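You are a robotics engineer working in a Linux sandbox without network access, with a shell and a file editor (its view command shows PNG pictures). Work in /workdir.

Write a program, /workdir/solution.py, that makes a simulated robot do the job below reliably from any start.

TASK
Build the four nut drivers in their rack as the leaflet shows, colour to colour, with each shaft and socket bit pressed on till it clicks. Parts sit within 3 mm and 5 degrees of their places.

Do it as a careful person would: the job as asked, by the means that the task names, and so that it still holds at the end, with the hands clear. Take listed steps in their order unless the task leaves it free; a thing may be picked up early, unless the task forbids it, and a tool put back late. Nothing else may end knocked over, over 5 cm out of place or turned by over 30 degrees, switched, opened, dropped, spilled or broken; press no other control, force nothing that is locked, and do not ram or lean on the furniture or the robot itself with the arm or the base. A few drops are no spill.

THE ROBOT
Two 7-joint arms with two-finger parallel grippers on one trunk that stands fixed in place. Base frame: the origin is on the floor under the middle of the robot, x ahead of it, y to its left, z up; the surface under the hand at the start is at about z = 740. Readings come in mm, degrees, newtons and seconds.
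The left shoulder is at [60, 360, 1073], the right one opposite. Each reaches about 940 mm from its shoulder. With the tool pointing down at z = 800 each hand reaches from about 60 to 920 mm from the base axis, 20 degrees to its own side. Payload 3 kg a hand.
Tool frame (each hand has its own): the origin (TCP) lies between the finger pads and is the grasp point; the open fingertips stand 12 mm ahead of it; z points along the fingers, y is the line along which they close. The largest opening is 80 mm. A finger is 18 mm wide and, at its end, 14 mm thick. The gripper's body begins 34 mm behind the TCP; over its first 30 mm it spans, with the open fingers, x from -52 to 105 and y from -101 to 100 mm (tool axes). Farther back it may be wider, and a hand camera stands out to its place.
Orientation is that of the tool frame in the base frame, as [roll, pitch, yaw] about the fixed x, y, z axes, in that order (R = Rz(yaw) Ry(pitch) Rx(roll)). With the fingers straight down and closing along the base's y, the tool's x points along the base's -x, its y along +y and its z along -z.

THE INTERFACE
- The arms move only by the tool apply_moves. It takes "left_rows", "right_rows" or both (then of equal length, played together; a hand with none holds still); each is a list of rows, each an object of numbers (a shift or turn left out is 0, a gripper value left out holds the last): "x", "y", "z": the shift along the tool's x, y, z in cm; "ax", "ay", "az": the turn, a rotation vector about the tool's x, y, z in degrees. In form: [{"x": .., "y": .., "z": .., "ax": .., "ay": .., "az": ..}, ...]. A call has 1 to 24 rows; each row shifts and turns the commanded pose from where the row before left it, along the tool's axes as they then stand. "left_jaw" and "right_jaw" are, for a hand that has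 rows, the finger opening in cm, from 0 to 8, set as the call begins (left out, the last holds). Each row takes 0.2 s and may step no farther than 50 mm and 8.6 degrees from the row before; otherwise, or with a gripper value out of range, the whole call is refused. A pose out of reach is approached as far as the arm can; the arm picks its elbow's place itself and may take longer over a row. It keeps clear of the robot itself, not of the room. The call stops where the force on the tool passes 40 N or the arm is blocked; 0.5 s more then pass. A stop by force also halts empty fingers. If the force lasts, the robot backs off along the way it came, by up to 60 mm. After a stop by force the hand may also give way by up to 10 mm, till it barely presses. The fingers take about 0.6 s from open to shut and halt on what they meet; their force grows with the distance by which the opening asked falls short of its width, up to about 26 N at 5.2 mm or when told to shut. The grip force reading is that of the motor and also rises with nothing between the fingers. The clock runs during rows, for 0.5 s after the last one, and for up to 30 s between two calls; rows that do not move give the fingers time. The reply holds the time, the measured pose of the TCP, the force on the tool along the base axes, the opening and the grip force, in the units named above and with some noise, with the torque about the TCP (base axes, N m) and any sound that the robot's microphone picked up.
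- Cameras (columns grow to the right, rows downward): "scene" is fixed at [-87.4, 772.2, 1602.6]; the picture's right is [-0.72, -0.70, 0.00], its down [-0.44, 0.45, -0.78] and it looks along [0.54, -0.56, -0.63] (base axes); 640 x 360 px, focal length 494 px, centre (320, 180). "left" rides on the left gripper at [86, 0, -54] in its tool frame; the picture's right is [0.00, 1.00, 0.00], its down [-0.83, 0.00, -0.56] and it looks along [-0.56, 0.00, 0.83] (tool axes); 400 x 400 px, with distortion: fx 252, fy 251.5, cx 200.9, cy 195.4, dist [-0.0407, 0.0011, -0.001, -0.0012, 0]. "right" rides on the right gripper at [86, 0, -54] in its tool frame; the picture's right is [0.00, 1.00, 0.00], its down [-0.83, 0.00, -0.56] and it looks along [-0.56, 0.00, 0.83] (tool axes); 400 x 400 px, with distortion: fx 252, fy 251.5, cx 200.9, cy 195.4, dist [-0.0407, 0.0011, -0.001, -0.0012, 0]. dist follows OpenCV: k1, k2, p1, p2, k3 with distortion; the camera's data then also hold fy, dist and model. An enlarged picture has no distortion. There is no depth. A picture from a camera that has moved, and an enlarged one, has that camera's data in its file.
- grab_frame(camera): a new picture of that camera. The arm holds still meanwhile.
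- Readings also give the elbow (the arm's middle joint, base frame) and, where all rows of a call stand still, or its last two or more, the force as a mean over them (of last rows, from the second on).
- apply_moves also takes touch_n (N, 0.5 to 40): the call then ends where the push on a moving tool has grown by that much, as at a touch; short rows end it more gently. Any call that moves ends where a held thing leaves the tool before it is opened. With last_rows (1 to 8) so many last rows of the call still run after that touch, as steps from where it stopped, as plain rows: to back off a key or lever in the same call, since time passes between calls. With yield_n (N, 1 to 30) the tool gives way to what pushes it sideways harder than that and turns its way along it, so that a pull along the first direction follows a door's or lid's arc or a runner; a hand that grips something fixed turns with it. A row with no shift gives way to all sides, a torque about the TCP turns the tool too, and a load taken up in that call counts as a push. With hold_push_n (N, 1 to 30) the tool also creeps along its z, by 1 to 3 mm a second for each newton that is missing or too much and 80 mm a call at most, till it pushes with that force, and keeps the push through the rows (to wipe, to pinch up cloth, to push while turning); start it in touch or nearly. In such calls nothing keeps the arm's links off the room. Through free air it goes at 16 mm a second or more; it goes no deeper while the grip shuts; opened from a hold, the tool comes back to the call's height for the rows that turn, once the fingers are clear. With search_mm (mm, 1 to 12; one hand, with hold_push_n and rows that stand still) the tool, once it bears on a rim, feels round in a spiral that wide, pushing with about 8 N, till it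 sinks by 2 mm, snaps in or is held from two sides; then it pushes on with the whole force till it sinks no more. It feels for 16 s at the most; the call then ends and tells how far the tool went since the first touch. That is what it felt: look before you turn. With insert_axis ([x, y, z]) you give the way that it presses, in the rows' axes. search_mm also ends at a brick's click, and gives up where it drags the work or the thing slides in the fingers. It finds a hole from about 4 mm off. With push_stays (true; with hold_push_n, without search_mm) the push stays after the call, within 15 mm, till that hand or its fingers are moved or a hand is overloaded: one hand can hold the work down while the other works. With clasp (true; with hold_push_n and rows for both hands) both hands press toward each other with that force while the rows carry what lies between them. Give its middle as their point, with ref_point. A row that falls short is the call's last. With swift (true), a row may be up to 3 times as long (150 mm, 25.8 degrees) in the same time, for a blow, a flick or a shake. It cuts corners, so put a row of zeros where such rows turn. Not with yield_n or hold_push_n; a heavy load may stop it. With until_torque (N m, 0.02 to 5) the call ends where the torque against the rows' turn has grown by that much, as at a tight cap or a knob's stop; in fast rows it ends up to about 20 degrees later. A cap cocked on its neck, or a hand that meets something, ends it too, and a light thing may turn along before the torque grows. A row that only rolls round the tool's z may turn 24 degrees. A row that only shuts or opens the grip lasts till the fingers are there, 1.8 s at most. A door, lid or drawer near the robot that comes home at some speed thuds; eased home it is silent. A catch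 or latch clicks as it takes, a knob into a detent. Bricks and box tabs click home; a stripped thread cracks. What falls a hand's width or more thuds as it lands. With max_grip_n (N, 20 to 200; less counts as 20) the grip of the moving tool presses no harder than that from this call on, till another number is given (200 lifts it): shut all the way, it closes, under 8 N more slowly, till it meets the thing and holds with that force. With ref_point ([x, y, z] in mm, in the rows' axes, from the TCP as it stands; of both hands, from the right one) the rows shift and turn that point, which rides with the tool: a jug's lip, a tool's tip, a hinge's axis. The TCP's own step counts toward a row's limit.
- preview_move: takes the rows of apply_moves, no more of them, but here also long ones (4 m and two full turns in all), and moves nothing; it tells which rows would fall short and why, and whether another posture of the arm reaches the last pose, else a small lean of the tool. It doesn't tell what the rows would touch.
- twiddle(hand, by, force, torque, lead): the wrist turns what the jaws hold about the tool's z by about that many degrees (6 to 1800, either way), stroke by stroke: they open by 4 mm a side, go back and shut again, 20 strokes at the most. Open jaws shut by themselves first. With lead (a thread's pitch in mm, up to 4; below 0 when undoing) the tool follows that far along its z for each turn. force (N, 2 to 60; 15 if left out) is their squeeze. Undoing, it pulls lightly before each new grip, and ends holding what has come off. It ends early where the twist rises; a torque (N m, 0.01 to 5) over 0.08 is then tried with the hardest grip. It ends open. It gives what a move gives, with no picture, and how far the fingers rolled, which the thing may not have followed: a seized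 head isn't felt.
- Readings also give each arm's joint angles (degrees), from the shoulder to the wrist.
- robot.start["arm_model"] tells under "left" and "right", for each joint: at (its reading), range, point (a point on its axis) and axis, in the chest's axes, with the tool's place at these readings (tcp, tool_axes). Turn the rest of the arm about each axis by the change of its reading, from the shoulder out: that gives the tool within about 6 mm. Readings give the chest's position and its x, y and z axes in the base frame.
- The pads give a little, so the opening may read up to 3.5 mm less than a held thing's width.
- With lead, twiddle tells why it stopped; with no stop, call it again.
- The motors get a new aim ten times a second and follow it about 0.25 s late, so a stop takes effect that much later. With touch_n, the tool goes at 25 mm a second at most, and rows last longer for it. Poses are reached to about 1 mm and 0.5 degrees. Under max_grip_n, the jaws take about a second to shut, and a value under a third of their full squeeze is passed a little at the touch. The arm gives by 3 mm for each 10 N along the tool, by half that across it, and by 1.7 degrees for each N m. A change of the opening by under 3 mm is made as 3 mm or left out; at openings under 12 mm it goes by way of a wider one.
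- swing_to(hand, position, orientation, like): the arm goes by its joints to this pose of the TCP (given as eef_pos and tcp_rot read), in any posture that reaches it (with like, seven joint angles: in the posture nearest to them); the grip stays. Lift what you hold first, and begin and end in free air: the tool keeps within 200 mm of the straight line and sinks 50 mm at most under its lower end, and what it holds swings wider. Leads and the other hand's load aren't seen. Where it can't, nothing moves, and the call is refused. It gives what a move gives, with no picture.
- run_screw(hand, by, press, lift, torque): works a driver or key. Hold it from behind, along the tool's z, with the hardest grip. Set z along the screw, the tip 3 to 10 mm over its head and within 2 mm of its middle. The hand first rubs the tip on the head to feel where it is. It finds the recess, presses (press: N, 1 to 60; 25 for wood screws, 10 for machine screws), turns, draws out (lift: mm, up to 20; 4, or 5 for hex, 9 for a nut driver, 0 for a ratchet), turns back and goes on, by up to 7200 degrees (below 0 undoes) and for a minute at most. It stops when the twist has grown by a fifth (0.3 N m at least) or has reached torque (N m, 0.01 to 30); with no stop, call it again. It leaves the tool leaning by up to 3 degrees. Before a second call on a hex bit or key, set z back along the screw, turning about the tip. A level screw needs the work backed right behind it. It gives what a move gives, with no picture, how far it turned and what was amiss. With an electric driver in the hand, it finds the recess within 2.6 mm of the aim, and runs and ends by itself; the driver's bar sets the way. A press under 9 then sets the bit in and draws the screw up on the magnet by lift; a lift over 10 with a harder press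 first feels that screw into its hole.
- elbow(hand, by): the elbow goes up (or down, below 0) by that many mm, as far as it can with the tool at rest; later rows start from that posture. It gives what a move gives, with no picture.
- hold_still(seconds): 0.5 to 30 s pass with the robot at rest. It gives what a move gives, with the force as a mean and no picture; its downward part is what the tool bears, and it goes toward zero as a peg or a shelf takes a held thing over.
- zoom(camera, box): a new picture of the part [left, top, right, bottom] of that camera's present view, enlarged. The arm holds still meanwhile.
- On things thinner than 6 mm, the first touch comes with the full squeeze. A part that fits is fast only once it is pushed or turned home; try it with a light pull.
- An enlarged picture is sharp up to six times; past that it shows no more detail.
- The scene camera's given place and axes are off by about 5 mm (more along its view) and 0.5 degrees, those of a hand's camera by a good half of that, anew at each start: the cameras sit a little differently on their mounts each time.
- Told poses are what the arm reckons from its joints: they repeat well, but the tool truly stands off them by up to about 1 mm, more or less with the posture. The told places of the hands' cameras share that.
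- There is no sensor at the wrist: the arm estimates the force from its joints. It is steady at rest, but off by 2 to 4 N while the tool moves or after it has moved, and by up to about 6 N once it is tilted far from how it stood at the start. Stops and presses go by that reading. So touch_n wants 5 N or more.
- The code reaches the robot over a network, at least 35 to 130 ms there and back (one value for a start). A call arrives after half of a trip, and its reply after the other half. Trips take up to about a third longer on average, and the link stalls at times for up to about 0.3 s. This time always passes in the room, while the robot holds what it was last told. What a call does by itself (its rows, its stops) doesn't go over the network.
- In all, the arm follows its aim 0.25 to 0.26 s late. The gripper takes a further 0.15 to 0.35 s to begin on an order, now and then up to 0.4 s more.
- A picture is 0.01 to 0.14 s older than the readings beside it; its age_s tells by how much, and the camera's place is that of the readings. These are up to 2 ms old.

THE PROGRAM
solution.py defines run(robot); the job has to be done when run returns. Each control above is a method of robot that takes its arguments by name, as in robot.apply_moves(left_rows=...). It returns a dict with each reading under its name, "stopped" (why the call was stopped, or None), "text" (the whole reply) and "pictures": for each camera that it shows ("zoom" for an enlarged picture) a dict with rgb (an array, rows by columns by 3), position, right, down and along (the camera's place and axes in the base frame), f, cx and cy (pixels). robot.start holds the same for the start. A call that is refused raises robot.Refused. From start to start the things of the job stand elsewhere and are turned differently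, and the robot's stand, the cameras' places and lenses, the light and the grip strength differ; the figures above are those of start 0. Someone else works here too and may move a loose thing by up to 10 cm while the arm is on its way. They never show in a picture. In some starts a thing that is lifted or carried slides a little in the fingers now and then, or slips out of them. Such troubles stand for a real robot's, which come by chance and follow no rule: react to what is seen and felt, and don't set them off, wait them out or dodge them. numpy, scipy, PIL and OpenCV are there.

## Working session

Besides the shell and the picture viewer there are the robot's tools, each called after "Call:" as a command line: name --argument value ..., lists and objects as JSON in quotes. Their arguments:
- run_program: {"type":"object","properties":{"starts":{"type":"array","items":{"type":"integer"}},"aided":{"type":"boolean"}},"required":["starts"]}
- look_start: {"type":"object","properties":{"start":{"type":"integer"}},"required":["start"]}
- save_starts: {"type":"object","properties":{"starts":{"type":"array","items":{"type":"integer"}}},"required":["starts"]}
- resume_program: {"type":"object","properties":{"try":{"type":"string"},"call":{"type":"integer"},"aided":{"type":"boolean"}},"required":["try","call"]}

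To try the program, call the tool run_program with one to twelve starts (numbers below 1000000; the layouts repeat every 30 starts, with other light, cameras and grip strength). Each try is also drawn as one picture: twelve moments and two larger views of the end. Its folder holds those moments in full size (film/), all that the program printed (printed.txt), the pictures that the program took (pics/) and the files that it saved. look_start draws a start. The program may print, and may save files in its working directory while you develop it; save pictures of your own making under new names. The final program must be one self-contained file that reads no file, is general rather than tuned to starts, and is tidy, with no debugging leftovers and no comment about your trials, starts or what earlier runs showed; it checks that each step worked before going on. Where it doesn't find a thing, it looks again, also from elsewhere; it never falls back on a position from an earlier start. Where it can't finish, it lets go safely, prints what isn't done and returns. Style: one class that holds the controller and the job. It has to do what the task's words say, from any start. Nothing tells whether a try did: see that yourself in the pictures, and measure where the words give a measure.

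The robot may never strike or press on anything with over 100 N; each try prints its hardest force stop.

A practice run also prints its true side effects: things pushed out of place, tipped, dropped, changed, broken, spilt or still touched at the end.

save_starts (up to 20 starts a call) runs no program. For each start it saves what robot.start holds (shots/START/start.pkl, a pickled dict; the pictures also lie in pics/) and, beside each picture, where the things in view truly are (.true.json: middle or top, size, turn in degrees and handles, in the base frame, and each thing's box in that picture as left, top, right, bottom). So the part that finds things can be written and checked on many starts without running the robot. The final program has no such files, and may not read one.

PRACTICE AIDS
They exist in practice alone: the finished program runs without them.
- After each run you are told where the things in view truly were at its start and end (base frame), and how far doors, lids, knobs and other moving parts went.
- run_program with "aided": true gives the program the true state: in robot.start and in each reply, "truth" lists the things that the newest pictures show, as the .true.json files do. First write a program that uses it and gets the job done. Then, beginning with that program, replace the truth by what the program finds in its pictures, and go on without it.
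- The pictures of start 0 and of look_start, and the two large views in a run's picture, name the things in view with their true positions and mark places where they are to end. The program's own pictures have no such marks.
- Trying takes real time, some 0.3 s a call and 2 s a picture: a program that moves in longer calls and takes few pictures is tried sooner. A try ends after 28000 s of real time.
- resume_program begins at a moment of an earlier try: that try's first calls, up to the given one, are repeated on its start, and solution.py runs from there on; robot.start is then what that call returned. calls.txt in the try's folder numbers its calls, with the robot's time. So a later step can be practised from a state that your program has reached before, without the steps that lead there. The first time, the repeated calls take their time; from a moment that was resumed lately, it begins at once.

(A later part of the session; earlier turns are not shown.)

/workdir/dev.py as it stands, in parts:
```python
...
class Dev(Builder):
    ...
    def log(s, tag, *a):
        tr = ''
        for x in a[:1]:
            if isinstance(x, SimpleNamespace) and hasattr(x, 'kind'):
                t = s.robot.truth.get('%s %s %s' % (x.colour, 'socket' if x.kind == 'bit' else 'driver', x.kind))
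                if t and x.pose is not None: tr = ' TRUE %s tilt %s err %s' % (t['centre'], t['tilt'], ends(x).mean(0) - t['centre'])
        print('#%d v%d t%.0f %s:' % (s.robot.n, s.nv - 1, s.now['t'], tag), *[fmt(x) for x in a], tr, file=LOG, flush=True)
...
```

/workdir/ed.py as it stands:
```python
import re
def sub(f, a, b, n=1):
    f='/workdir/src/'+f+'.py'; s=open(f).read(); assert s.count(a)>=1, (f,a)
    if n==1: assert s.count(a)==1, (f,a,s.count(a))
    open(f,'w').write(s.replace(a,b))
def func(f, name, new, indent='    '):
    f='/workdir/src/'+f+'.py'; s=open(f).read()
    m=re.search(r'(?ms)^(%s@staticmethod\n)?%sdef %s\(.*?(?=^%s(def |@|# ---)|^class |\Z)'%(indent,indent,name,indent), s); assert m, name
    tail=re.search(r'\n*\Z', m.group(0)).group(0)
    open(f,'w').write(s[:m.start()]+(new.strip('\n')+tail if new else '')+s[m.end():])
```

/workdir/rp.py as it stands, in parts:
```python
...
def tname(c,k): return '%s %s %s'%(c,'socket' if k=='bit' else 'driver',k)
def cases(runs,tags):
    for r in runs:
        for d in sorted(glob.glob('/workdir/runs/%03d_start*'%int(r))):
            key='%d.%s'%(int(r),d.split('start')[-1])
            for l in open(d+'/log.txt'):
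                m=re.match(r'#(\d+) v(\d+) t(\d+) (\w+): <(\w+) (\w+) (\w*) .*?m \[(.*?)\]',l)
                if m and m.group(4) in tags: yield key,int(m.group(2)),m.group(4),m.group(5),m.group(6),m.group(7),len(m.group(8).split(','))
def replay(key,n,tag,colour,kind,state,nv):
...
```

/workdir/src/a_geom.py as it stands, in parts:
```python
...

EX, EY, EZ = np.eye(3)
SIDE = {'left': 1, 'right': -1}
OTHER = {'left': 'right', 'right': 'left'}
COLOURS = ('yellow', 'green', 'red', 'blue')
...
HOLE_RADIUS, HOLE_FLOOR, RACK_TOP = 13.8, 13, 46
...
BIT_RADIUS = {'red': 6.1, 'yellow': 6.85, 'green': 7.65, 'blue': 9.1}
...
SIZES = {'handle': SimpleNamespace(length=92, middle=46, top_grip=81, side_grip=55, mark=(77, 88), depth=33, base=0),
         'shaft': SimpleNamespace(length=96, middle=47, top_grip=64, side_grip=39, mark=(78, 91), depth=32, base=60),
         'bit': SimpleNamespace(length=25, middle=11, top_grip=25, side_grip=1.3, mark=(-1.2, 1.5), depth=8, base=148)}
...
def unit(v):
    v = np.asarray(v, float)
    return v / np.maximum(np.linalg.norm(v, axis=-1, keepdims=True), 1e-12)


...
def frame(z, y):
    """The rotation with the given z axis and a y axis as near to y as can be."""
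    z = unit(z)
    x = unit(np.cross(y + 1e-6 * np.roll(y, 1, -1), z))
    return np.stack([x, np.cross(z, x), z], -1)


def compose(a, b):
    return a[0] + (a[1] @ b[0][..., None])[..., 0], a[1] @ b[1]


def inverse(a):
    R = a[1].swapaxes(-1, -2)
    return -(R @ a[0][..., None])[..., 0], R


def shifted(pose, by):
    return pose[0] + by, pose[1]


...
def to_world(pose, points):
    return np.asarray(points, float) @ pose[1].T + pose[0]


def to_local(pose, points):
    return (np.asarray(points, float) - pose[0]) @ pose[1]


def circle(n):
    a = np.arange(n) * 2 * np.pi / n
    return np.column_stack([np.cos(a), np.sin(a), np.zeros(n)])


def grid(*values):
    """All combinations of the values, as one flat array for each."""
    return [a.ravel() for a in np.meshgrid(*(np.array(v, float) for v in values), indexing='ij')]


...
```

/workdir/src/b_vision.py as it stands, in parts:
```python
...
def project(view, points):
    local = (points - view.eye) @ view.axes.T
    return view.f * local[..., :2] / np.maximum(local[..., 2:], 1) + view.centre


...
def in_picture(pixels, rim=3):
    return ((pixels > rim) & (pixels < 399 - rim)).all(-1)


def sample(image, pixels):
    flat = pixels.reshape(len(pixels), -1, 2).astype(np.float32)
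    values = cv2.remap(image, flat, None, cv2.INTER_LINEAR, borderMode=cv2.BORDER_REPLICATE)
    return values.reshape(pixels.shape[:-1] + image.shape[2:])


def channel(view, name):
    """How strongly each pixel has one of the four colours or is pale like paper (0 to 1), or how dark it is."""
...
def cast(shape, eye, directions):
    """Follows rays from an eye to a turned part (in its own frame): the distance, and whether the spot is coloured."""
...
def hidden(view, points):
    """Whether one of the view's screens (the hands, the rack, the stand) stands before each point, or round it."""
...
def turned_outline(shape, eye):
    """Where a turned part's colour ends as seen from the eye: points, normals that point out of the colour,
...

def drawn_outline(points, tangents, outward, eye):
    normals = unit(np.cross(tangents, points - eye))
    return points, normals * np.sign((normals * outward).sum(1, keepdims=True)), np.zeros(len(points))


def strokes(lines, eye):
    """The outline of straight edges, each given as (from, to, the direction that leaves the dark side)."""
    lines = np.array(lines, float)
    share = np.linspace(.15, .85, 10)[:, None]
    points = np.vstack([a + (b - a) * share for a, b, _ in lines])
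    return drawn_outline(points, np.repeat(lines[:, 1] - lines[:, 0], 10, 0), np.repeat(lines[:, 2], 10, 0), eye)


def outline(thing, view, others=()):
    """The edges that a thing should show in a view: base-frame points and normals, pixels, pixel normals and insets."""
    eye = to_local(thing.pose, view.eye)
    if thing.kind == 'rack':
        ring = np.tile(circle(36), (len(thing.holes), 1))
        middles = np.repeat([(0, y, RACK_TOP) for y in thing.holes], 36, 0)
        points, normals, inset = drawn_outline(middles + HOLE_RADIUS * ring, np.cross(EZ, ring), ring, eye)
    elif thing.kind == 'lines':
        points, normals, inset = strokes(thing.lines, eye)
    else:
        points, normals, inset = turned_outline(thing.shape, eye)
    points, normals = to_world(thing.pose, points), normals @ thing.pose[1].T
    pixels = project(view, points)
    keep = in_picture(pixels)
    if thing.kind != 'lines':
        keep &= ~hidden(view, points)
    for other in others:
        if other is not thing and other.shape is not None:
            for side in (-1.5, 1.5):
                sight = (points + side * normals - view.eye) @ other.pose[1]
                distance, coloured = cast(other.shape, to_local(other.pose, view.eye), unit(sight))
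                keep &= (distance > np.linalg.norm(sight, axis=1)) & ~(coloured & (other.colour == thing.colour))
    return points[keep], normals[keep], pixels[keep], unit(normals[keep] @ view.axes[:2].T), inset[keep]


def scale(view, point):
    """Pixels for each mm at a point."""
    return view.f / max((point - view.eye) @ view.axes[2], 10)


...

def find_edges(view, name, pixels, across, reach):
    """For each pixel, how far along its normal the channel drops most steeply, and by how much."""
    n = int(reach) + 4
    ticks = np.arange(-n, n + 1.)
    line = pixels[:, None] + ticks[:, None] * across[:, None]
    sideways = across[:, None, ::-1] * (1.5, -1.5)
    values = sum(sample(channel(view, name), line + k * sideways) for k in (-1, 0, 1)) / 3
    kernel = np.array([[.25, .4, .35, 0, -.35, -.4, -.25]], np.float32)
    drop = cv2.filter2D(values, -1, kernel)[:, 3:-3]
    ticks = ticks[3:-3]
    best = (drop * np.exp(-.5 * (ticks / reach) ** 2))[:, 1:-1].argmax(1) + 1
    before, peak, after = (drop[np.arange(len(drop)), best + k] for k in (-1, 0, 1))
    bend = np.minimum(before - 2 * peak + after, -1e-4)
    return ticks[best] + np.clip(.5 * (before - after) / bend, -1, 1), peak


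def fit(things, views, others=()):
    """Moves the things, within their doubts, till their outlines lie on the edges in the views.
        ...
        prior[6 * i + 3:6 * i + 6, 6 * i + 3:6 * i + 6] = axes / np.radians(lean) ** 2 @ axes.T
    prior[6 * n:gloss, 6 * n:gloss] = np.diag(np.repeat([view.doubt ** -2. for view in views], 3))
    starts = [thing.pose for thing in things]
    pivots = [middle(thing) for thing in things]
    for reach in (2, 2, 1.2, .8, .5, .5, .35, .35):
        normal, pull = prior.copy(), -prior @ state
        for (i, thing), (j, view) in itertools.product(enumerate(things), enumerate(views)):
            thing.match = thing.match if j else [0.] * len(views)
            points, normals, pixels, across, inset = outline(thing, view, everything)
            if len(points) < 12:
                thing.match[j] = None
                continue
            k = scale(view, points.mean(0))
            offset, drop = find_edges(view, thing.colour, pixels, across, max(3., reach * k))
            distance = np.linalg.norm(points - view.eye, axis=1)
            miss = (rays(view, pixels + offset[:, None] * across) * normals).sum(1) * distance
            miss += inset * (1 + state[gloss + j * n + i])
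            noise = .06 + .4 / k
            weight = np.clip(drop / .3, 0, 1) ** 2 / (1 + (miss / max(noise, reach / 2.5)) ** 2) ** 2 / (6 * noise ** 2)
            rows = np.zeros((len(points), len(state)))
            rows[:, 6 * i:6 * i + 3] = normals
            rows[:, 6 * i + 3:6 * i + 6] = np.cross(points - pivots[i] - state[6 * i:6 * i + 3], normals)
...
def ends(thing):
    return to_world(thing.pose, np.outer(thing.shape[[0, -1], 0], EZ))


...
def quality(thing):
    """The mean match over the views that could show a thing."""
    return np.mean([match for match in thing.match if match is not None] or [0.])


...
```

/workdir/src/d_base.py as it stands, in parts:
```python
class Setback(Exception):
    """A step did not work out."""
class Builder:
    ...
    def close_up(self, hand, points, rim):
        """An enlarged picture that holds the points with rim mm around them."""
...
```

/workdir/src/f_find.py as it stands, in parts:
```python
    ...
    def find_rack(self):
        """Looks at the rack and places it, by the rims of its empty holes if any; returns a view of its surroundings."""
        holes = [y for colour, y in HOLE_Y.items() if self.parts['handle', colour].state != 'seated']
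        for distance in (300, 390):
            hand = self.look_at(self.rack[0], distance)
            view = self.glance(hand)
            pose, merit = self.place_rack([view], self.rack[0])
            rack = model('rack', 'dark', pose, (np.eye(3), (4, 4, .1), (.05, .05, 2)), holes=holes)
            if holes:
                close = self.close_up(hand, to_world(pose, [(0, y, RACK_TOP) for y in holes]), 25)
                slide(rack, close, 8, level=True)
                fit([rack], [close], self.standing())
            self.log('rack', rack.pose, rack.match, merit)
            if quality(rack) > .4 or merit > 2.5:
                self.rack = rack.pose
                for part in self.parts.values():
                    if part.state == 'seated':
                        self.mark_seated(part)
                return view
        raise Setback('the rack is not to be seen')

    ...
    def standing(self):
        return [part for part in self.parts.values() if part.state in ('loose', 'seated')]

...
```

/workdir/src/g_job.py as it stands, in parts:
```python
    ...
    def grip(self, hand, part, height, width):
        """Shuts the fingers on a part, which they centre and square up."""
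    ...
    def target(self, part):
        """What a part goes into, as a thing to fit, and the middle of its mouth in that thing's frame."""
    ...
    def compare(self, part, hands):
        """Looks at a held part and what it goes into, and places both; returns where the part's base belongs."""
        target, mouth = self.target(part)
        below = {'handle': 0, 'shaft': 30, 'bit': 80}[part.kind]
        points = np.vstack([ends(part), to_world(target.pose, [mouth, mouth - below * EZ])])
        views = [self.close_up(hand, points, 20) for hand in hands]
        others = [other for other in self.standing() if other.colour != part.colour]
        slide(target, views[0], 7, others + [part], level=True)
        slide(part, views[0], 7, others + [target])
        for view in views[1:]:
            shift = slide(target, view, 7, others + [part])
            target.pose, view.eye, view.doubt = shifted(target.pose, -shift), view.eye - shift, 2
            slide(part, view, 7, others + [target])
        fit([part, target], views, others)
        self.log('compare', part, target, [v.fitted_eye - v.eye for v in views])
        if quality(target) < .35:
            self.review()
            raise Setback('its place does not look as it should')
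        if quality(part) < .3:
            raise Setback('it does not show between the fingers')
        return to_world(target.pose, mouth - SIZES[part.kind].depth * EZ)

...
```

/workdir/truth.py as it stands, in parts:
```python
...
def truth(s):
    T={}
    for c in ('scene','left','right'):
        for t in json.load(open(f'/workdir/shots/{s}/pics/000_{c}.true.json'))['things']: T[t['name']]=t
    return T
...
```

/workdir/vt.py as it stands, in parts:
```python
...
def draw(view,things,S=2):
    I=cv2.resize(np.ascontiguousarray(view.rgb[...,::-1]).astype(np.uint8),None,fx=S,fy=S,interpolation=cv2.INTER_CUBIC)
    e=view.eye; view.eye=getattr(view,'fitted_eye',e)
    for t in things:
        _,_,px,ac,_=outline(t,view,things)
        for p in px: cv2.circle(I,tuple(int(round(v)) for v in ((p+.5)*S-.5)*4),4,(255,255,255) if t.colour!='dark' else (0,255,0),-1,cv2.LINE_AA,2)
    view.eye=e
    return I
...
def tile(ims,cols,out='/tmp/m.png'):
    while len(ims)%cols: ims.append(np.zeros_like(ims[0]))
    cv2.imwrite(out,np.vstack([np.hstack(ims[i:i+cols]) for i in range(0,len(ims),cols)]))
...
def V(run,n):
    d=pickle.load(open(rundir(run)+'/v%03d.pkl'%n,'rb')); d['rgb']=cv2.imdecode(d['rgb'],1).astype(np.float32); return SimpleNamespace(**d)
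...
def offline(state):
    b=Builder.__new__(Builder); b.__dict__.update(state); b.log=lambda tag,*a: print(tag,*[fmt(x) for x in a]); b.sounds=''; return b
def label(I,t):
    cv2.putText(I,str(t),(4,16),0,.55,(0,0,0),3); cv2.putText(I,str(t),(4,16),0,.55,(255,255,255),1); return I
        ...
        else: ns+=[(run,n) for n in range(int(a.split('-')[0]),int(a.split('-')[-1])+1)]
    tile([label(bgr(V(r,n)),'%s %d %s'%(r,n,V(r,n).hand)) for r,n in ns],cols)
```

View /tmp/m.png

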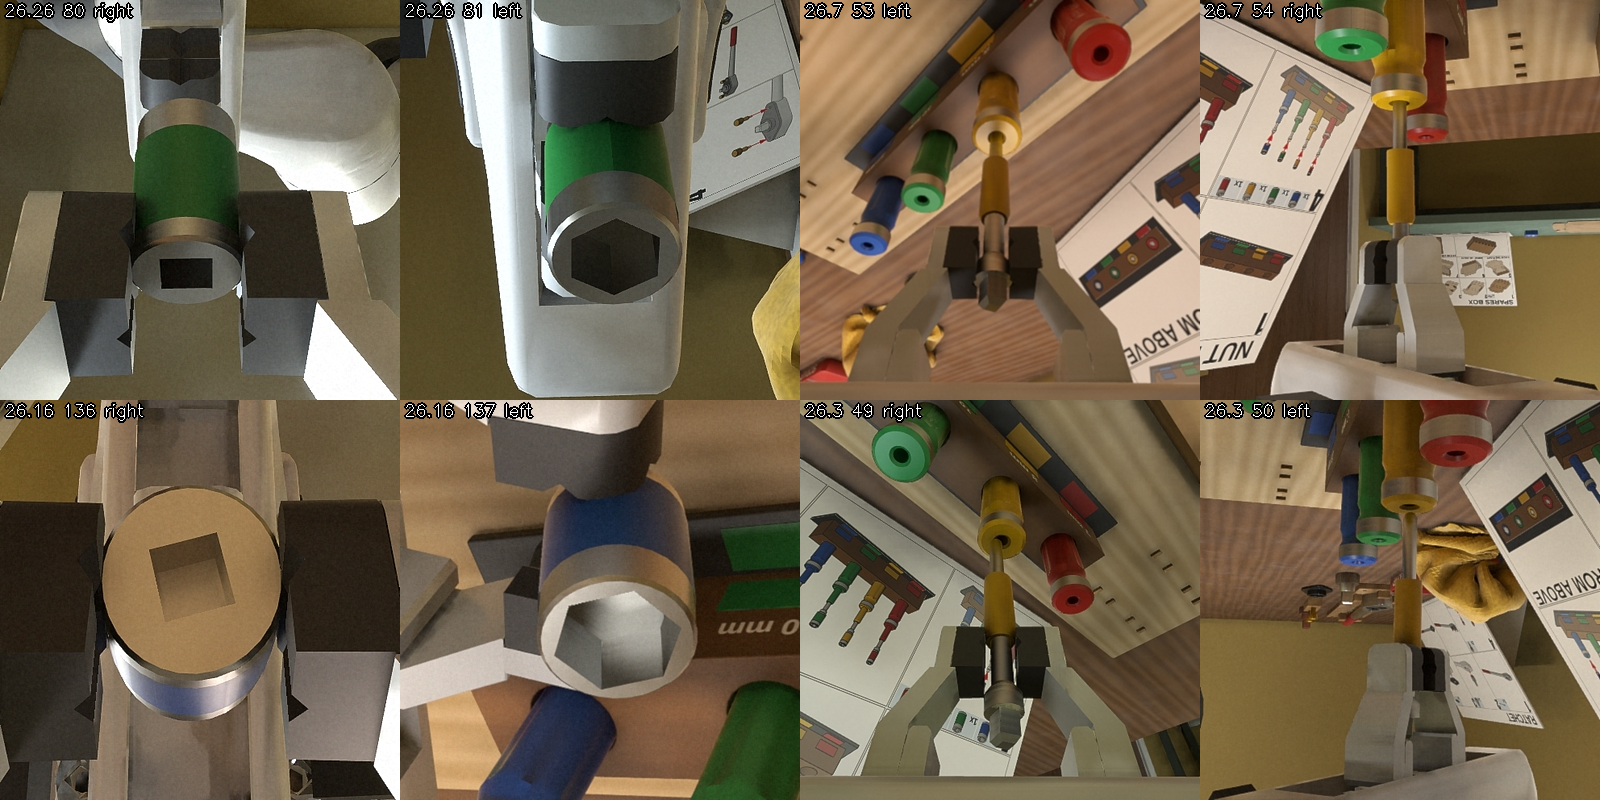

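```bash
cd /workdir && cat mock.py mall.sh truth.py; ls shots | head -40 | tr '\n' ' '; grep -E "green bit" runs/026_start11/log.txt | cut -c1-200 | head -12
```

```text
from vt import *
import truth as TR
W=V(21,29).world
class Mock(Builder):
    def __init__(s,n,verbose=False,rng=None):
        s.__dict__.update(copy.deepcopy({k:W[k] for k in ('lens','chain')})); s.verbose=verbose; s.events=[]; s.n=n
        T=TR.truth(n); s.sounds=''; s.held={h:None for h in SIDE}; s.t=0; s.q={}; s.w={h:80 for h in SIDE}; s.aim={}; s.low=99
        r=np.array(T['driver rack']['centre'],float); s.rack=(np.array([r[0],r[1],749.]),np.eye(3)); s.board=shifted(s.rack,-45*EX)
        L=T.get('nut driver leaflet',{'yaw':-90,'centre':r+(268,0,0)}); Rl=turn(EZ,L['yaw']+90); foot=(np.array([L['centre'][0],L['centre'][1],740.])-Rl@[98,0,0]*1,Rl)
        s.clutter=np.concatenate([solids((foot[0],foot[1]@turn(EY,25)),[((-4,-218,-5),(10,218,305))]),solids(foot,[((60,-218,0),(200,218,120))])])
        s.parts={(k,c):model(k,c,state='loose',searches=0) for k in KINDS for c in COLOURS}
        for c in COLOURS:
            h=s.parts['handle',c]; h.pose=posed(h,to_world(s.board,(30,CRADLE_Y[c],13)),EX)
            s.parts['shaft',c].pose=(to_world(s.board,(-80,STAND_Y[c],3)),np.eye(3))
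            b=s.parts['bit',c]; t=T[c+' socket bit']; a=turn(EZ,t['yaw'])@turn(EY,t['tilt'])@EZ
            if rng is not None and t['tilt']==90: a=turn(EZ,rng.uniform(0,360))@a
            p=np.array(t['centre'],float)
            if t['tilt']==90: p[2]=(749 if p[2]>752 else 740)+BIT_RADIUS[c]
            b.pose=posed(b,p-1.5*a,a)
        for h in SIDE:
            s.aim[h]=PARK[h]; s.q[h]=postures(s.chain[h],some(s.aim[h],None))[0]
    def pose(s,h): return s.aim[h]
    def joints(s,h): return s.q[h]
    def width(s,h): return s.w[h]
    def log(s,tag,*a):
        if s.verbose: print('t%.0f'%s.t,tag,*[fmt(x) for x in a])
        if tag=='SETBACK': s.events.append('%s:%s:%s'%(s.cur,a[0],a[1]))
        if tag=='put down': s.events.append('relay %s %.0f'%(s.cur,s.pm))
        if tag=='plan' and a[2] and a[3]<-9: s.events.append('hard %s %.0f'%(a[0].colour[0]+a[0].kind[0],a[3]))
        if tag=='plan': s.pm=a[3]; s.cur=a[0].colour[0]+a[0].kind[0]
        if tag=='observer' and not np.isfinite(a[1]): s.events.append('no observer '+s.cur)
    cur=''
    def say(s,*a): pass
    def survey(s): pass
    def search(s,part,views=()): raise Setback('unseen')
    def jaws(s,h,o):
        if o: s.w[h]=o; s.t+=1.1
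    def grip(s,h,part,height,width):
        s.w[h]=width-.5; s.t+=1.2; super().grip(h,part,height,width)
    def swing(s,h,pose,q):
        q=q[-1]
        s.t+=np.degrees(abs(q-s.q[h])).max()/40+.6; s.aim[h]=pose; s.q[h]=q[None]
    def drive(s,h,*poses,step=45.,pause=0,**o):
        for p in poses:
            s.t+=.2*(int(np.linalg.norm(p[0]-s.aim[h][0])/step)+1)
            q,m=solve(s.chain[h],some(p,None),s.q[h],8)
            if m[0]<0: return 'short'
            s.aim[h]=p; s.q[h]=q
        s.t+=.6
    def confirm(s,part,h): pass
    def look_at_offer(s,g): pass
    def compare(s,part,hands): return s.seat(part)
    def press(s,h,over): s.move(h,over(0),step=2); return True
    def sits(s,part,hands): return True
    def find_rack(s): pass
    def glance(s,h): pass
    robot=SimpleNamespace(Refused=KeyError)
if __name__=='__main__':
    for n in map(int,sys.argv[1:]) if len(sys.argv)>1 else range(28):
        m=Mock(n,len(sys.argv)==2); t=time.time(); m.work()
        print(n,'t %.0f cpu %.0f'%(m.t,time.time()-t),[c[0]+k[0] for (k,c),p in m.parts.items() if p.state!='seated'],list(dict.fromkeys(m.events)),flush=True)
def why(n):
    class M(Mock):
        def route(s,hand,goal):
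            way=super().route(hand,goal)
            if way: return way
            else:
                room=s.room(hand); chain=s.chain[hand]; qg,m=postures(chain,some(goal,None))
                print(n,s.cur,hand,traceback.extract_stack()[-3].name,traceback.extract_stack()[-4].name,'from',fmt(s.aim[hand]),np.degrees(s.q[hand]).round(),'to',fmt(goal),np.degrees(qg).round(),m,'other',s.aim[OTHER[hand]][0])
                A=s.exits(hand,s.aim[hand],s.joints(hand),room); B=s.exits(hand,goal,qg,room)
                print(' exits',[int(a[0]) for a in A],[int(a[0]) for a in B],'gaps',s.gaps(hand,s.q[hand],room),s.gaps(hand,qg,room))
                r=[]
                for (_,a,qa),(_,b,qb) in itertools.product(A,B):
                    q=np.linspace(qa,qb,40); p=forward(chain,q)[0]; along=unit(b[0]-a[0]); aside=p-a[0]-np.outer(np.clip((p-a[0])@along,0,np.linalg.norm(b[0]-a[0])),along)
                    r.append((int(s.gaps(hand,q,room).min()),int(np.linalg.norm(aside,axis=1).max()),int(p[:,2].min()-min(a[0][2],b[0][2]))))
                print(' ',sorted(r)[::-1][:8]); raise KeyboardInterrupt
    try: M(n).work()
    except KeyboardInterrupt: pass
(python mock.py $(seq 0 2 29) > /tmp/a.txt 2>&1 & python mock.py $(seq 1 2 29) > /tmp/b.txt 2>&1; wait); cat /tmp/a.txt /tmp/b.txt | sort -n | cut -c1-250
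import json,pickle,numpy as np
def truth(s):
    T={}
    for c in ('scene','left','right'):
        for t in json.load(open(f'/workdir/shots/{s}/pics/000_{c}.true.json'))['things']: T[t['name']]=t
    return T
def start(s): return pickle.load(open(f'/workdir/shots/{s}/start.pkl','rb'))
0 1 10 11 12 13 14 15 16 17 18 19 2 20 21 22 23 24 25 26 27 28 29 3 30 31 4 5 6 7 8 9 #94 v38 t159 strays: <green bit unseen None ax None m []> [[0.06 [362.78 -73.79 757.  ]]] 
#98 v40 t166 identify: <green bit  [361.89 -71.28 759.82] ax [-0.36 -0.93  0.04] m [0.91, 0.8]> [[b 0.36] [b 0.38] [b 0.84] [b 0.85]] 0.80  TRUE [362.0, -74.0, 757.0] tilt 90 err [-0.65  1.32  2.88]
#98 v40 t166 found: <green bit loose [361.8  -71.1  756.66] ax [-0.36 -0.93  0.  ] m []>  TRUE [362.0, -74.0, 757.0] tilt 90 err [-0.74  1.5  -0.34]
#733 v168 t1220 plan: <green bit loose [361.8  -71.1  756.66] ax [-0.36 -0.93  0.  ] m []> left True -2.94 ([365.31 -62.06 762.66] [-180.     0.    68.8]) 27.30 1.30 [1.3 0.  6. ]  TRUE [161.0, -4.0, 
#738 v169 t1230 refit: <green bit loose [361.8  -71.1  756.66] ax [-0.36 -0.93  0.  ] m [0.0]> ([365.78 -60.85 756.66] [  1.4 -90.   67.4])  TRUE [161.0, -4.0, 54.0] tilt 90 err [200.26 -68.5  702.66]
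#742 v170 t1237 strays: <green bit unseen [361.8  -71.1  756.66] ax [-0.36 -0.93  0.  ] m [0.0]> []  TRUE [161.0, -4.0, 54.0] tilt 90 err [200.26 -68.5  702.66]
#744 v171 t1242 strays: <green bit unseen [361.8  -71.1  756.66] ax [-0.36 -0.93  0.  ] m [0.0]> []  TRUE [161.0, -4.0, 54.0] tilt 90 err [200.26 -68.5  702.66]
#748 v172 t1249 strays: <green bit unseen [361.8  -71.1  756.66] ax [-0.36 -0.93  0.  ] m [0.0]> []  TRUE [161.0, -4.0, 54.0] tilt 90 err [200.26 -68.5  702.66]
#751 v173 t1255 strays: <green bit unseen [361.8  -71.1  756.66] ax [-0.36 -0.93  0.  ] m [0.0]> []  TRUE [161.0, -4.0, 54.0] tilt 90 err [200.26 -68.5  702.66]
#754 v174 t1262 strays: <green bit unseen [361.8  -71.1  756.66] ax [-0.36 -0.93  0.  ] m [0.0]> [[1.27 [658.61   5.5  757.  ]]]  TRUE [161.0, -4.0, 54.0] tilt 90 err [200.26 -68.5  702.66]
#760 v176 t1270 strays: <green bit unseen [361.8  -71.1  756.66] ax [-0.36 -0.93  0.  ] m [0.0]> []  TRUE [161.0, -4.0, 54.0] tilt 90 err [200.26 -68.5  702.66]
#762 v177 t1274 strays: <green bit unseen [361.8  -71.1  756.66] ax [-0.36 -0.93  0.  ] m [0.0]> []  TRUE [161.0, -4.0, 54.0] tilt 90 err [200.26 -68.5  702.66]
```

```bash
cd /workdir && export OMP_NUM_THREADS=1 && cat > /tmp/e.py <<'E'
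from ed import *
func('b_vision','drawn_outline','''
def drawn_outline(points, tangents, outward, eye):
    normals = unit(np.cross(tangents, points - eye))
    return points, normals * np.sign((normals * outward).sum(1, keepdims=True)), np.zeros(len(points))


def rims(middles, radius, eye):
    """The outline of level circles."""
    ring = np.tile(circle(36), (len(middles), 1))
    return drawn_outline(np.repeat(np.reshape(middles, (-1, 3)), 36, 0) + radius * ring, np.cross(EZ, ring), ring, eye)
''','')
func('b_vision','outline','''
def outline(thing, view, others=()):
    """The edges that a thing should show in a view: points and normals in the base frame, pixels and pixel normals,
    insets, and which of them are bare: rims of steel, that may be lighter or darker than what lies beside them."""
    eye = to_local(thing.pose, view.eye)
    if thing.kind == 'rack':
        edges = rims([(0, y, RACK_TOP) for y in thing.holes], HOLE_RADIUS, eye)
    else:
        edges = strokes(thing.lines, eye) if thing.kind == 'lines' else turned_outline(thing.shape, eye)
    faces = [end * EZ for end, out in ((0, -1), (25, 1)) if thing.kind == 'bit' and out * unit(eye - end * EZ)[2] > .35]
    points, normals, inset = map(np.concatenate, zip(edges, rims(faces, BIT_RADIUS.get(thing.colour, 0) - .7, eye)))
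    bare = np.arange(len(points)) >= len(edges[0])
    points, normals = to_world(thing.pose, points), normals @ thing.pose[1].T
    pixels = project(view, points)
    keep = in_picture(pixels)
    if thing.kind != 'lines':
        keep &= ~hidden(view, points)
    for other in others:
        if other is not thing and other.shape is not None:
            for side in (-1.5, 1.5):
                sight = (points + side * normals - view.eye) @ other.pose[1]
                distance, coloured = cast(other.shape, to_local(other.pose, view.eye), unit(sight))
                keep &= (distance > np.linalg.norm(sight, axis=1)) & (bare | ~coloured | (other.colour != thing.colour))
    return points[keep], normals[keep], pixels[keep], unit(normals[keep] @ view.axes[:2].T), inset[keep], bare[keep]
''','')
func('b_vision','slide','''
def slide(thing, view, reach, others=(), ways=None):
    """Shifts a thing along the given ways, or else across the line of sight, to where its outline lies best on the picture."""
    points, normals, _, across, inset, bare = outline(thing, view, others)
    if len(points) < 12:
        return np.zeros(3)
    every = len(points) // 90 + 1
    points, across, bare = (points - normals * inset[:, None])[::every], across[::every], bare[::every]
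    k = scale(view, points.mean(0))
    ways = frame(points.mean(0) - view.eye, view.axes[1]).T[:2] if ways is None else np.atleast_2d(ways)
    step = max(1., min(.5 * k, reach * k / 10), reach * k / 30 * (len(ways) - 1))
    ticks = np.arange(-int(reach * k / step), int(reach * k / step) + 1) * step / k
    shifts = np.column_stack(grid(*[ticks] * len(ways))) @ ways
    pixels, gap = project(view, points + shifts[:, None]), (step + 1) * across
    images = [cv2.GaussianBlur(channel(view, name), (0, 0), step / 2) for name in (thing.colour, 'dark')]
    coloured, shaded = (sample(image, pixels - gap) - sample(image, pixels + gap) for image in images)
    merit = (np.clip(np.where(bare, abs(shaded) / 2, coloured), -.6, .6) * in_picture(pixels)).mean(1)
    shift = shifts[(merit - .03 * (shifts ** 2).sum(1) / reach ** 2).argmax()]
    thing.pose = shifted(thing.pose, shift)
    return shift
''','')
func('b_vision','find_edges','''
def find_edges(view, name, pixels, across, bare, reach):
    """For each pixel, how far along its normal the channel drops most steeply, and by how much."""
    n = int(reach) + 4
    ticks = np.arange(-n, n + 1.)
    line = pixels[:, None] + ticks[:, None] * across[:, None]
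    sideways = across[:, None, ::-1] * (1.5, -1.5)
    kernel = np.array([[.25, .4, .35, 0, -.35, -.4, -.25]], np.float32)
    coloured, shaded = (cv2.filter2D(sum(sample(channel(view, which), line + k * sideways) for k in (-1, 0, 1)) / 3, -1, kernel)
                        for which in (name, 'dark'))
    drop, ticks = np.where(bare[:, None], np.tanh(abs(shaded)) / 2, coloured)[:, 3:-3], ticks[3:-3]
    best = (drop * np.exp(-.5 * (ticks / reach) ** 2))[:, 1:-1].argmax(1) + 1
    before, peak, after = (drop[np.arange(len(drop)), best + k] for k in (-1, 0, 1))
    bend = np.minimum(before - 2 * peak + after, -1e-4)
    return ticks[best] + np.clip(.5 * (before - after) / bend, -1, 1), peak
''','')
sub('b_vision',"points, normals, pixels, across, inset = outline(thing, view, everything)","points, normals, pixels, across, inset, bare = outline(thing, view, everything)")
sub('b_vision',"pixels, across, max(3., reach * k))","pixels, across, bare, max(3., reach * k))")
sub('a_geom',"EX, EY, EZ = np.eye(3)\n","EX, EY, EZ = np.eye(3)\nLEVEL = EX, EY\n")
sub('f_find',"level=True","ways=LEVEL",0)
sub('g_job',"level=True","ways=LEVEL",0)
func('g_job','look_at_offer','''
    def check_grip(self, hand):
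        """Looks how far a held part has slid along its own axis; returns the view."""
        pose, hold = self.pose(hand), self.held[hand]
        part = hold.part
        part.pose = compose(pose, hold.grip)
        view = self.close_up(hand, ends(part), 22)
        shift = slide(part, view, 8 if part.kind == 'bit' else 26, self.standing(), part.pose[1][:, 2])
        self.log('slid', part, shift @ part.pose[1][:, 2])
        hold.grip = compose(inverse(pose), part.pose)
        return view

    def look_at_offer(self, giver):
        """Places a held part by both cameras, as the other hand has to reckon with it."""
        pose, hold = self.pose(giver), self.held[giver]
        part = hold.part
        views = [self.check_grip(giver), self.close_up(OTHER[giver], ends(part), 18)]
        told = views[1].eye
        align(views[1], part, 6, self.standing())
        part.doubt = pose[1], (2, .6, 2), (.5, 4, .5)
        fit([part], views, self.standing())
        self.log('offered', part, compose(inverse(pose), part.pose)[0] - hold.grip[0], compose(inverse(pose), part.pose)[1][:, 2], views[1].fitted_eye - told)
        if (part.match[1] or 0) < .3:
            raise Setback('it does not show between the fingers')
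        hold.grip = compose(inverse(pose), part.pose)
        part.pose = shifted(part.pose, told - views[1].fitted_eye)
''')
sub('g_job','''            shift = slide(target, view, 7, others + [part])
            target.pose, view.eye, view.doubt = shifted(target.pose, -shift), view.eye - shift, 2
''','''            align(view, target, 7, others + [part])
''')
sub('b_vision','''def find_edges(''','''def align(view, thing, reach, others):
    """Shifts a view so that it shows a thing where that is taken to be: the two arms do not quite agree on places."""
    shift = slide(thing, view, reach, others)
    thing.pose, view.eye, view.doubt = shifted(thing.pose, -shift), view.eye - shift, 2


def find_edges(''')
E
PYTHONPATH=. python /tmp/e.py; sed -i 's/_,_,px,ac,_=outline/_,_,px,ac,_,_=outline/' vt.py; time python rp.py 26 refit,offered,compare
```

```text
compare  bit    blue   n  8 fail 0  m mean [0.76 0.89] min [0.68 0.85]  exy med 0.6 max 1.1 target 0.82 min 0.77
compare  bit    green  n  3 fail 0  m mean [0.78 0.87] min [0.77 0.81]  exy med 0.8 max 1.4 target 0.84 min 0.84
compare  bit    red    n  7 fail 0  m mean [0.77 0.96] min [0.65 0.92]  exy med 0.7 max 1.1 target 0.78 min 0.76
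compare  bit    yellow n  5 fail 0  m mean [0.7  0.77] min [0.64 0.71]  exy med 0.7 max 1.3 target 0.82 min 0.78
compare  handle blue   n  6 fail 0  m mean [0.79 0.81] min [0.76 0.79]  exy med 0.6 max 1.2 target 0.74 min 0.69
compare  handle green  n  6 fail 0  m mean [0.79 0.88] min [0.77 0.86]  exy med 0.4 max 0.6 target 0.78 min 0.68
compare  handle red    n  6 fail 0  m mean [0.81 0.88] min [0.69 0.82]  exy med 0.5 max 1.2 target 0.77 min 0.67
compare  handle yellow n 14 fail 1  m mean [0.58 0.67] min [0.18 0.57]  exy med 0.7 max 4.9 target 0.70 min 0.23
compare  shaft  blue   n  6 fail 0  m mean [0.68 0.89] min [0.65 0.61]  exy med 1.1 max 2.0 target 0.81 min 0.79
compare  shaft  green  n  6 fail 0  m mean [0.72 0.88] min [0.67 0.75]  exy med 1.0 max 1.5 target 0.81 min 0.78
compare  shaft  red    n  6 fail 0  m mean [0.68 0.91] min [0.59 0.82]  exy med 0.8 max 1.9 target 0.77 min 0.72
compare  shaft  yellow n  5 fail 0  m mean [0.63 0.75] min [0.33 0.5 ]  exy med 0.7 max 1.3 target 0.80 min 0.78
offered  bit    blue   n  6 fail 0  m mean [0.52 0.79] min [0.4  0.67]  exy med 0.7 max 0.9
offered  bit    green  n  8 fail 0  m mean [0.44 0.57] min [0.3  0.31]  exy med 1.1 max 1.5
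offered  bit    red    n  6 fail 0  m mean [0.48 0.76] min [0.41 0.55]  exy med 0.9 max 1.5
offered  bit    yellow n  4 fail 0  m mean [0.37 0.8 ] min [0.22 0.77]  exy med 0.4 max 0.8
offered  handle blue   n  5 fail 0  m mean [0.82 0.9 ] min [0.8  0.86]  exy med 1.3 max 1.8
offered  handle green  n  6 fail 0  m mean [0.75 0.78] min [0.47 0.49]  exy med 1.4 max 2.3
offered  handle red    n  6 fail 0  m mean [0.73 0.78] min [0.66 0.72]  exy med 1.4 max 2.0
offered  handle yellow n  6 fail 0  m mean [0.5  0.77] min [0.41 0.58]  exy med 1.0 max 1.4
refit    bit    blue   n 16 fail 0  m mean [0.86  nan] min [0.74  nan]  exy med 1.1 max 3.3
refit    bit    green  n 10 fail 1  m mean [0.72  nan] min [ 0. nan]  exy med 1.3 max 209.3
refit    bit    red    n 10 fail 0  m mean [0.82  nan] min [0.69  nan]  exy med 1.2 max 2.8
refit    bit    yellow n 13 fail 0  m mean [0.8 nan] min [0.68  nan]  exy med 0.9 max 4.1
refit    handle blue   n  7 fail 0  m mean [0.88  nan] min [0.74  nan]  exy med 0.8 max 1.4
refit    handle green  n  9 fail 1  m mean [0.81  nan] min [0.41  nan]  exy med 1.6 max 23.3
refit    handle red    n  8 fail 0  m mean [0.87  nan] min [0.84  nan]  exy med 1.2 max 2.0
refit    handle yellow n 14 fail 2  m mean [0.78  nan] min [0.32  nan]  exy med 2.4 max 38.4
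refit    shaft  blue   n  6 fail 0  m mean [0.92  nan] min [0.9 nan]  exy med 0.6 max 1.1
refit    shaft  green  n  6 fail 0  m mean [0.94  nan] min [0.92  nan]  exy med 1.9 max 2.7
refit    shaft  red    n  6 fail 0  m mean [0.93  nan] min [0.89  nan]  exy med 0.7 max 3.0
refit    shaft  yellow n  5 fail 0  m mean [0.91  nan] min [0.81  nan]  exy med 1.3 max 3.6
real	0m25.071s
user	0m23.982s
sys	0m1.159s
```

```bash
cd /workdir && export OMP_NUM_THREADS=1 && cat > /tmp/a.py <<'E'
import sys; sys.argv=['x']; exec(open('/workdir/rp.py').read().split("if __name__=='__main__':\n    res")[0])
res=[r for r in (replay(*c) for c in cases(['26'],['offered']) if c[4]=='bit') if r]
res.sort(key=lambda r:r.thing.match[1]); ims=[]
for r in res[:4]:
    for v in r.views: ims.append(label(draw(v,[r.thing],1),'%s %d %s'%(r.key,r.n,np.round(r.thing.match,2))))
res=[r for r in (replay(*c) for c in cases(['26'],['refit']) if c[4]=='bit') if r]
res.sort(key=lambda r:r.thing.match[0])
for r in res[1:5]:
    for v in r.views: ims.append(label(draw(v,[r.thing],1),'%s %d %s'%(r.key,r.n,np.round(r.thing.match,2))))
tile(ims,4)
E
python /tmp/a.py
```

```text
(no output)
```

View /tmp/m.png

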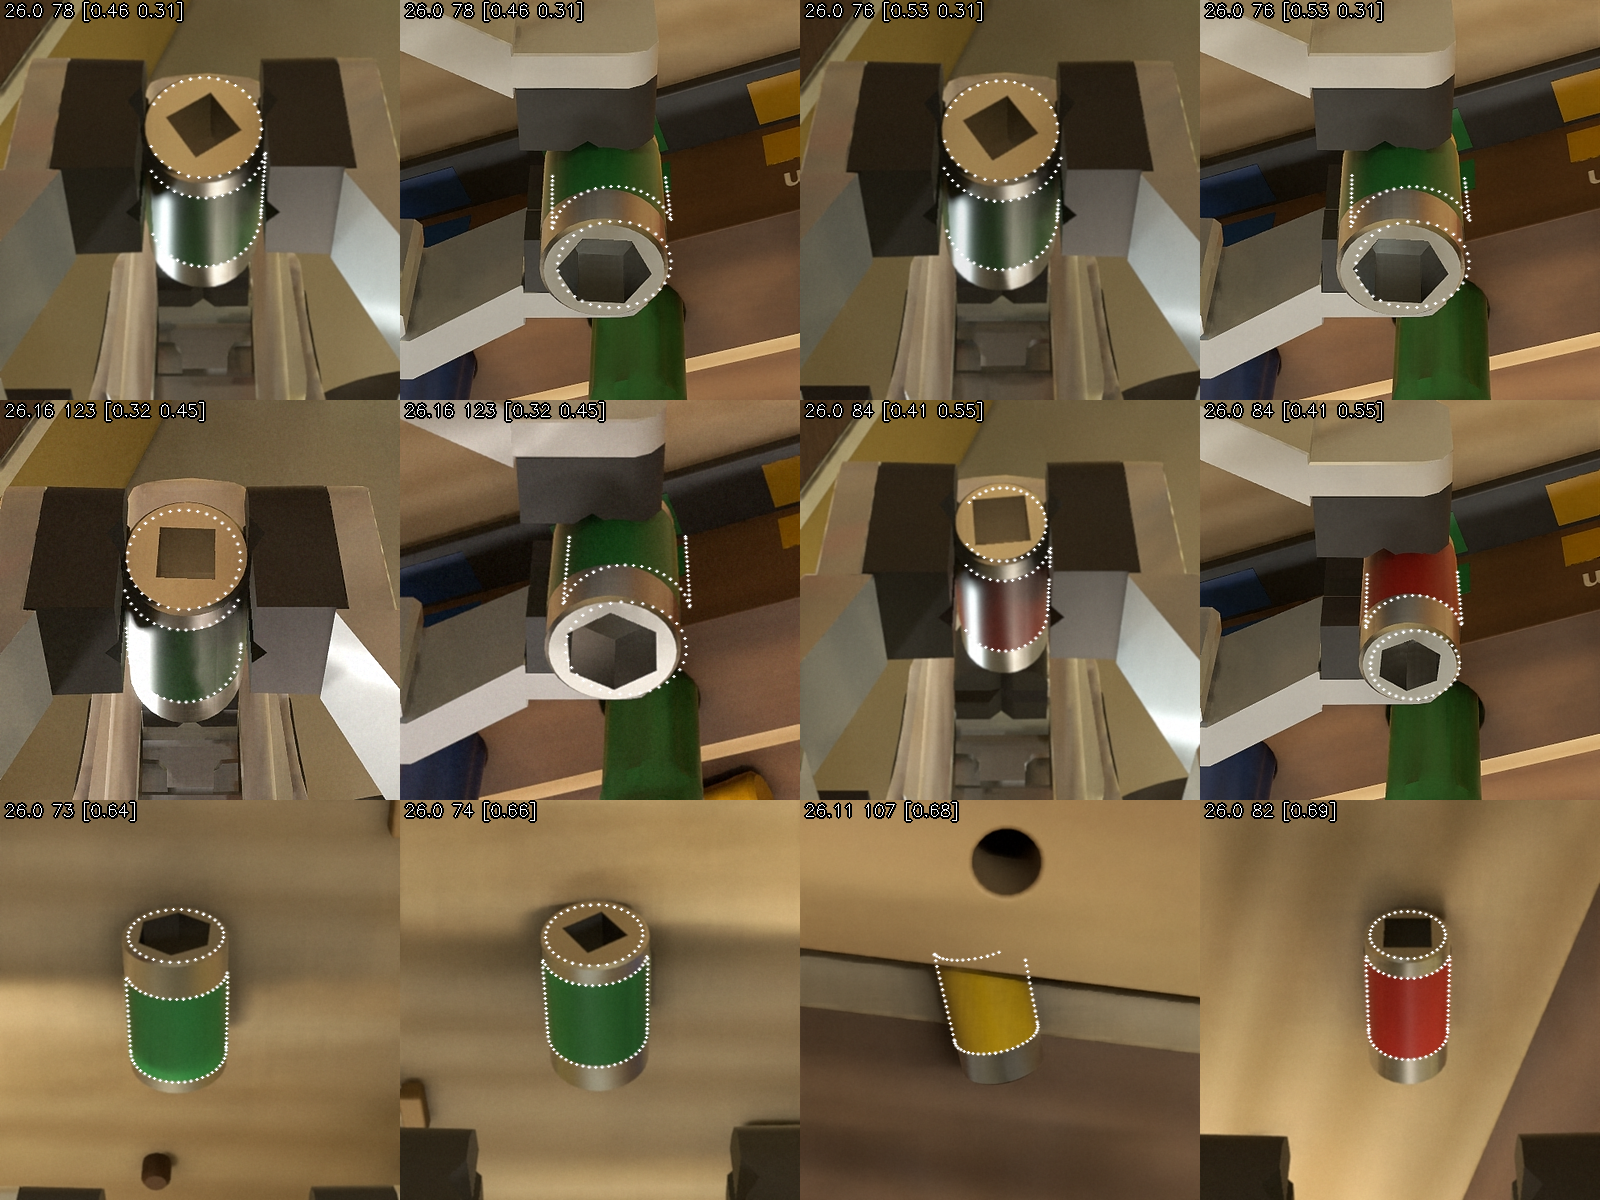

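```bash
cd /workdir && export OMP_NUM_THREADS=1 && cat > /tmp/e.py <<'E'
from ed import *
sub('b_vision',"[2] > .35]","[2] > .72]")
sub('b_vision',"BIT_RADIUS.get(thing.colour, 0) - .7","BIT_RADIUS.get(thing.colour, 0) - .5")
sub('g_job',"(part.match[1] or 0) < .3","quality(part) < .25")
E
PYTHONPATH=. python /tmp/e.py; python rp.py 26 refit,offered,compare | grep " bit"; cat > /tmp/a.py <<'E'
import sys; sys.argv=['x']; exec(open('/workdir/rp.py').read().split("if __name__=='__main__':\n    res")[0])
for c in cases(['26'],['offered','compare']):
    v=V(c[0],c[1]-c[6]+1); b=offline(v.world); b.log=lambda *a:None; b.close_up=lambda *a:v
    h=b.held[v.hand]; t=v.truth[tname(c[3],c[4])]; p=b.pose(v.hand)
    def d(): return (to_local(p,t['centre'])-to_world(h.grip,EZ*SIZES[c[4]].length/2))@h.grip[1][:,2]
    d0=d(); b.check_grip(v.hand); d1=d()
    if abs(d0)>3 or abs(d1)>2: print(c[:5],'%.1f -> %.1f'%(d0,d1))
E
python /tmp/a.py
```

```text
compare  bit    blue   n  8 fail 0  m mean [0.83 0.89] min [0.68 0.85]  exy med 0.7 max 1.1 target 0.82 min 0.78
compare  bit    green  n  3 fail 0  m mean [0.92 0.88] min [0.89 0.81]  exy med 0.8 max 1.4 target 0.84 min 0.84
compare  bit    red    n  7 fail 0  m mean [0.84 0.96] min [0.73 0.94]  exy med 0.6 max 1.1 target 0.79 min 0.76
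compare  bit    yellow n  5 fail 0  m mean [0.73 0.78] min [0.69 0.69]  exy med 0.8 max 1.3 target 0.82 min 0.79
offered  bit    blue   n  6 fail 0  m mean [0.53 0.8 ] min [0.38 0.72]  exy med 0.6 max 1.3
offered  bit    green  n  8 fail 0  m mean [0.48 0.57] min [0.32 0.27]  exy med 0.9 max 2.0
offered  bit    red    n  6 fail 0  m mean [0.45 0.79] min [0.35 0.7 ]  exy med 0.8 max 1.3
offered  bit    yellow n  4 fail 0  m mean [0.42 0.8 ] min [0.22 0.78]  exy med 0.4 max 0.9
refit    bit    blue   n 16 fail 0  m mean [0.95  nan] min [0.86  nan]  exy med 1.1 max 3.3
refit    bit    green  n 10 fail 1  m mean [0.83  nan] min [ 0. nan]  exy med 1.3 max 212.4
refit    bit    red    n 10 fail 0  m mean [0.94  nan] min [0.91  nan]  exy med 1.2 max 3.0
refit    bit    yellow n 13 fail 0  m mean [0.89  nan] min [0.68  nan]  exy med 0.8 max 4.1
('26.0', 76, 'offered', 'green', 'bit') 0.3 -> 2.3
('26.0', 78, 'offered', 'green', 'bit') -0.7 -> 2.3
('26.11', 68, 'offered', 'red', 'handle') -4.5 -> -1.0
('26.11', 192, 'offered', 'red', 'bit') -1.1 -> -2.1
('26.16', 34, 'offered', 'yellow', 'handle') -8.5 -> 1.5
('26.16', 36, 'compare', 'yellow', 'handle') -10.5 -> 1.0
('26.16', 38, 'compare', 'yellow', 'handle') -8.7 -> 0.8
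('26.16', 40, 'compare', 'yellow', 'handle') -9.5 -> -0.0
('26.16', 42, 'compare', 'yellow', 'handle') -8.3 -> 0.7
('26.16', 44, 'compare', 'yellow', 'handle') -8.9 -> 0.6
('26.16', 46, 'compare', 'yellow', 'handle') -8.8 -> 0.2
('26.16', 75, 'compare', 'yellow', 'handle') -17.4 -> 0.6
('26.16', 77, 'compare', 'yellow', 'handle') -20.0 -> -9.0
('26.16', 79, 'compare', 'yellow', 'handle') -20.7 -> -22.7
('26.16', 89, 'offered', 'green', 'handle') -1.5 -> 2.0
('26.16', 129, 'offered', 'red', 'bit') -1.0 -> -3.5
('26.16', 137, 'offered', 'blue', 'bit') 2.4 -> -5.6
('26.26', 87, 'offered', 'red', 'bit') -1.0 -> -3.5
('26.26', 114, 'offered', 'blue', 'bit') 0.6 -> -3.4
('26.3', 28, 'compare', 'yellow', 'handle') 0.2 -> 2.7
('26.3', 32, 'offered', 'green', 'handle') -0.8 -> -20.3
('26.3', 38, 'offered', 'red', 'handle') -0.6 -> -2.1
('26.3', 46, 'compare', 'blue', 'handle') -0.3 -> 2.7
('26.3', 50, 'compare', 'yellow', 'shaft') -7.8 -> 1.7
('26.3', 54, 'compare', 'green', 'shaft') 0.6 -> 3.1
('26.3', 62, 'compare', 'blue', 'shaft') 0.5 -> 2.0
('26.3', 74, 'offered', 'green', 'bit') -2.3 -> -2.8
('26.3', 99, 'offered', 'red', 'bit') -2.4 -> -4.4
('26.3', 103, 'compare', 'red', 'bit') 3.2 -> 0.7
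('26.7', 34, 'compare', 'green', 'handle') 1.8 -> 2.3
('26.7', 42, 'offered', 'red', 'handle') -2.8 -> -2.3
('26.7', 48, 'offered', 'blue', 'handle') -1.7 -> -2.2
('26.7', 54, 'compare', 'yellow', 'shaft') -18.6 -> 1.4
('26.7', 76, 'offered', 'green', 'bit') -0.9 -> -2.9
('26.7', 111, 'compare', 'blue', 'bit') -2.1 -> -2.1
```

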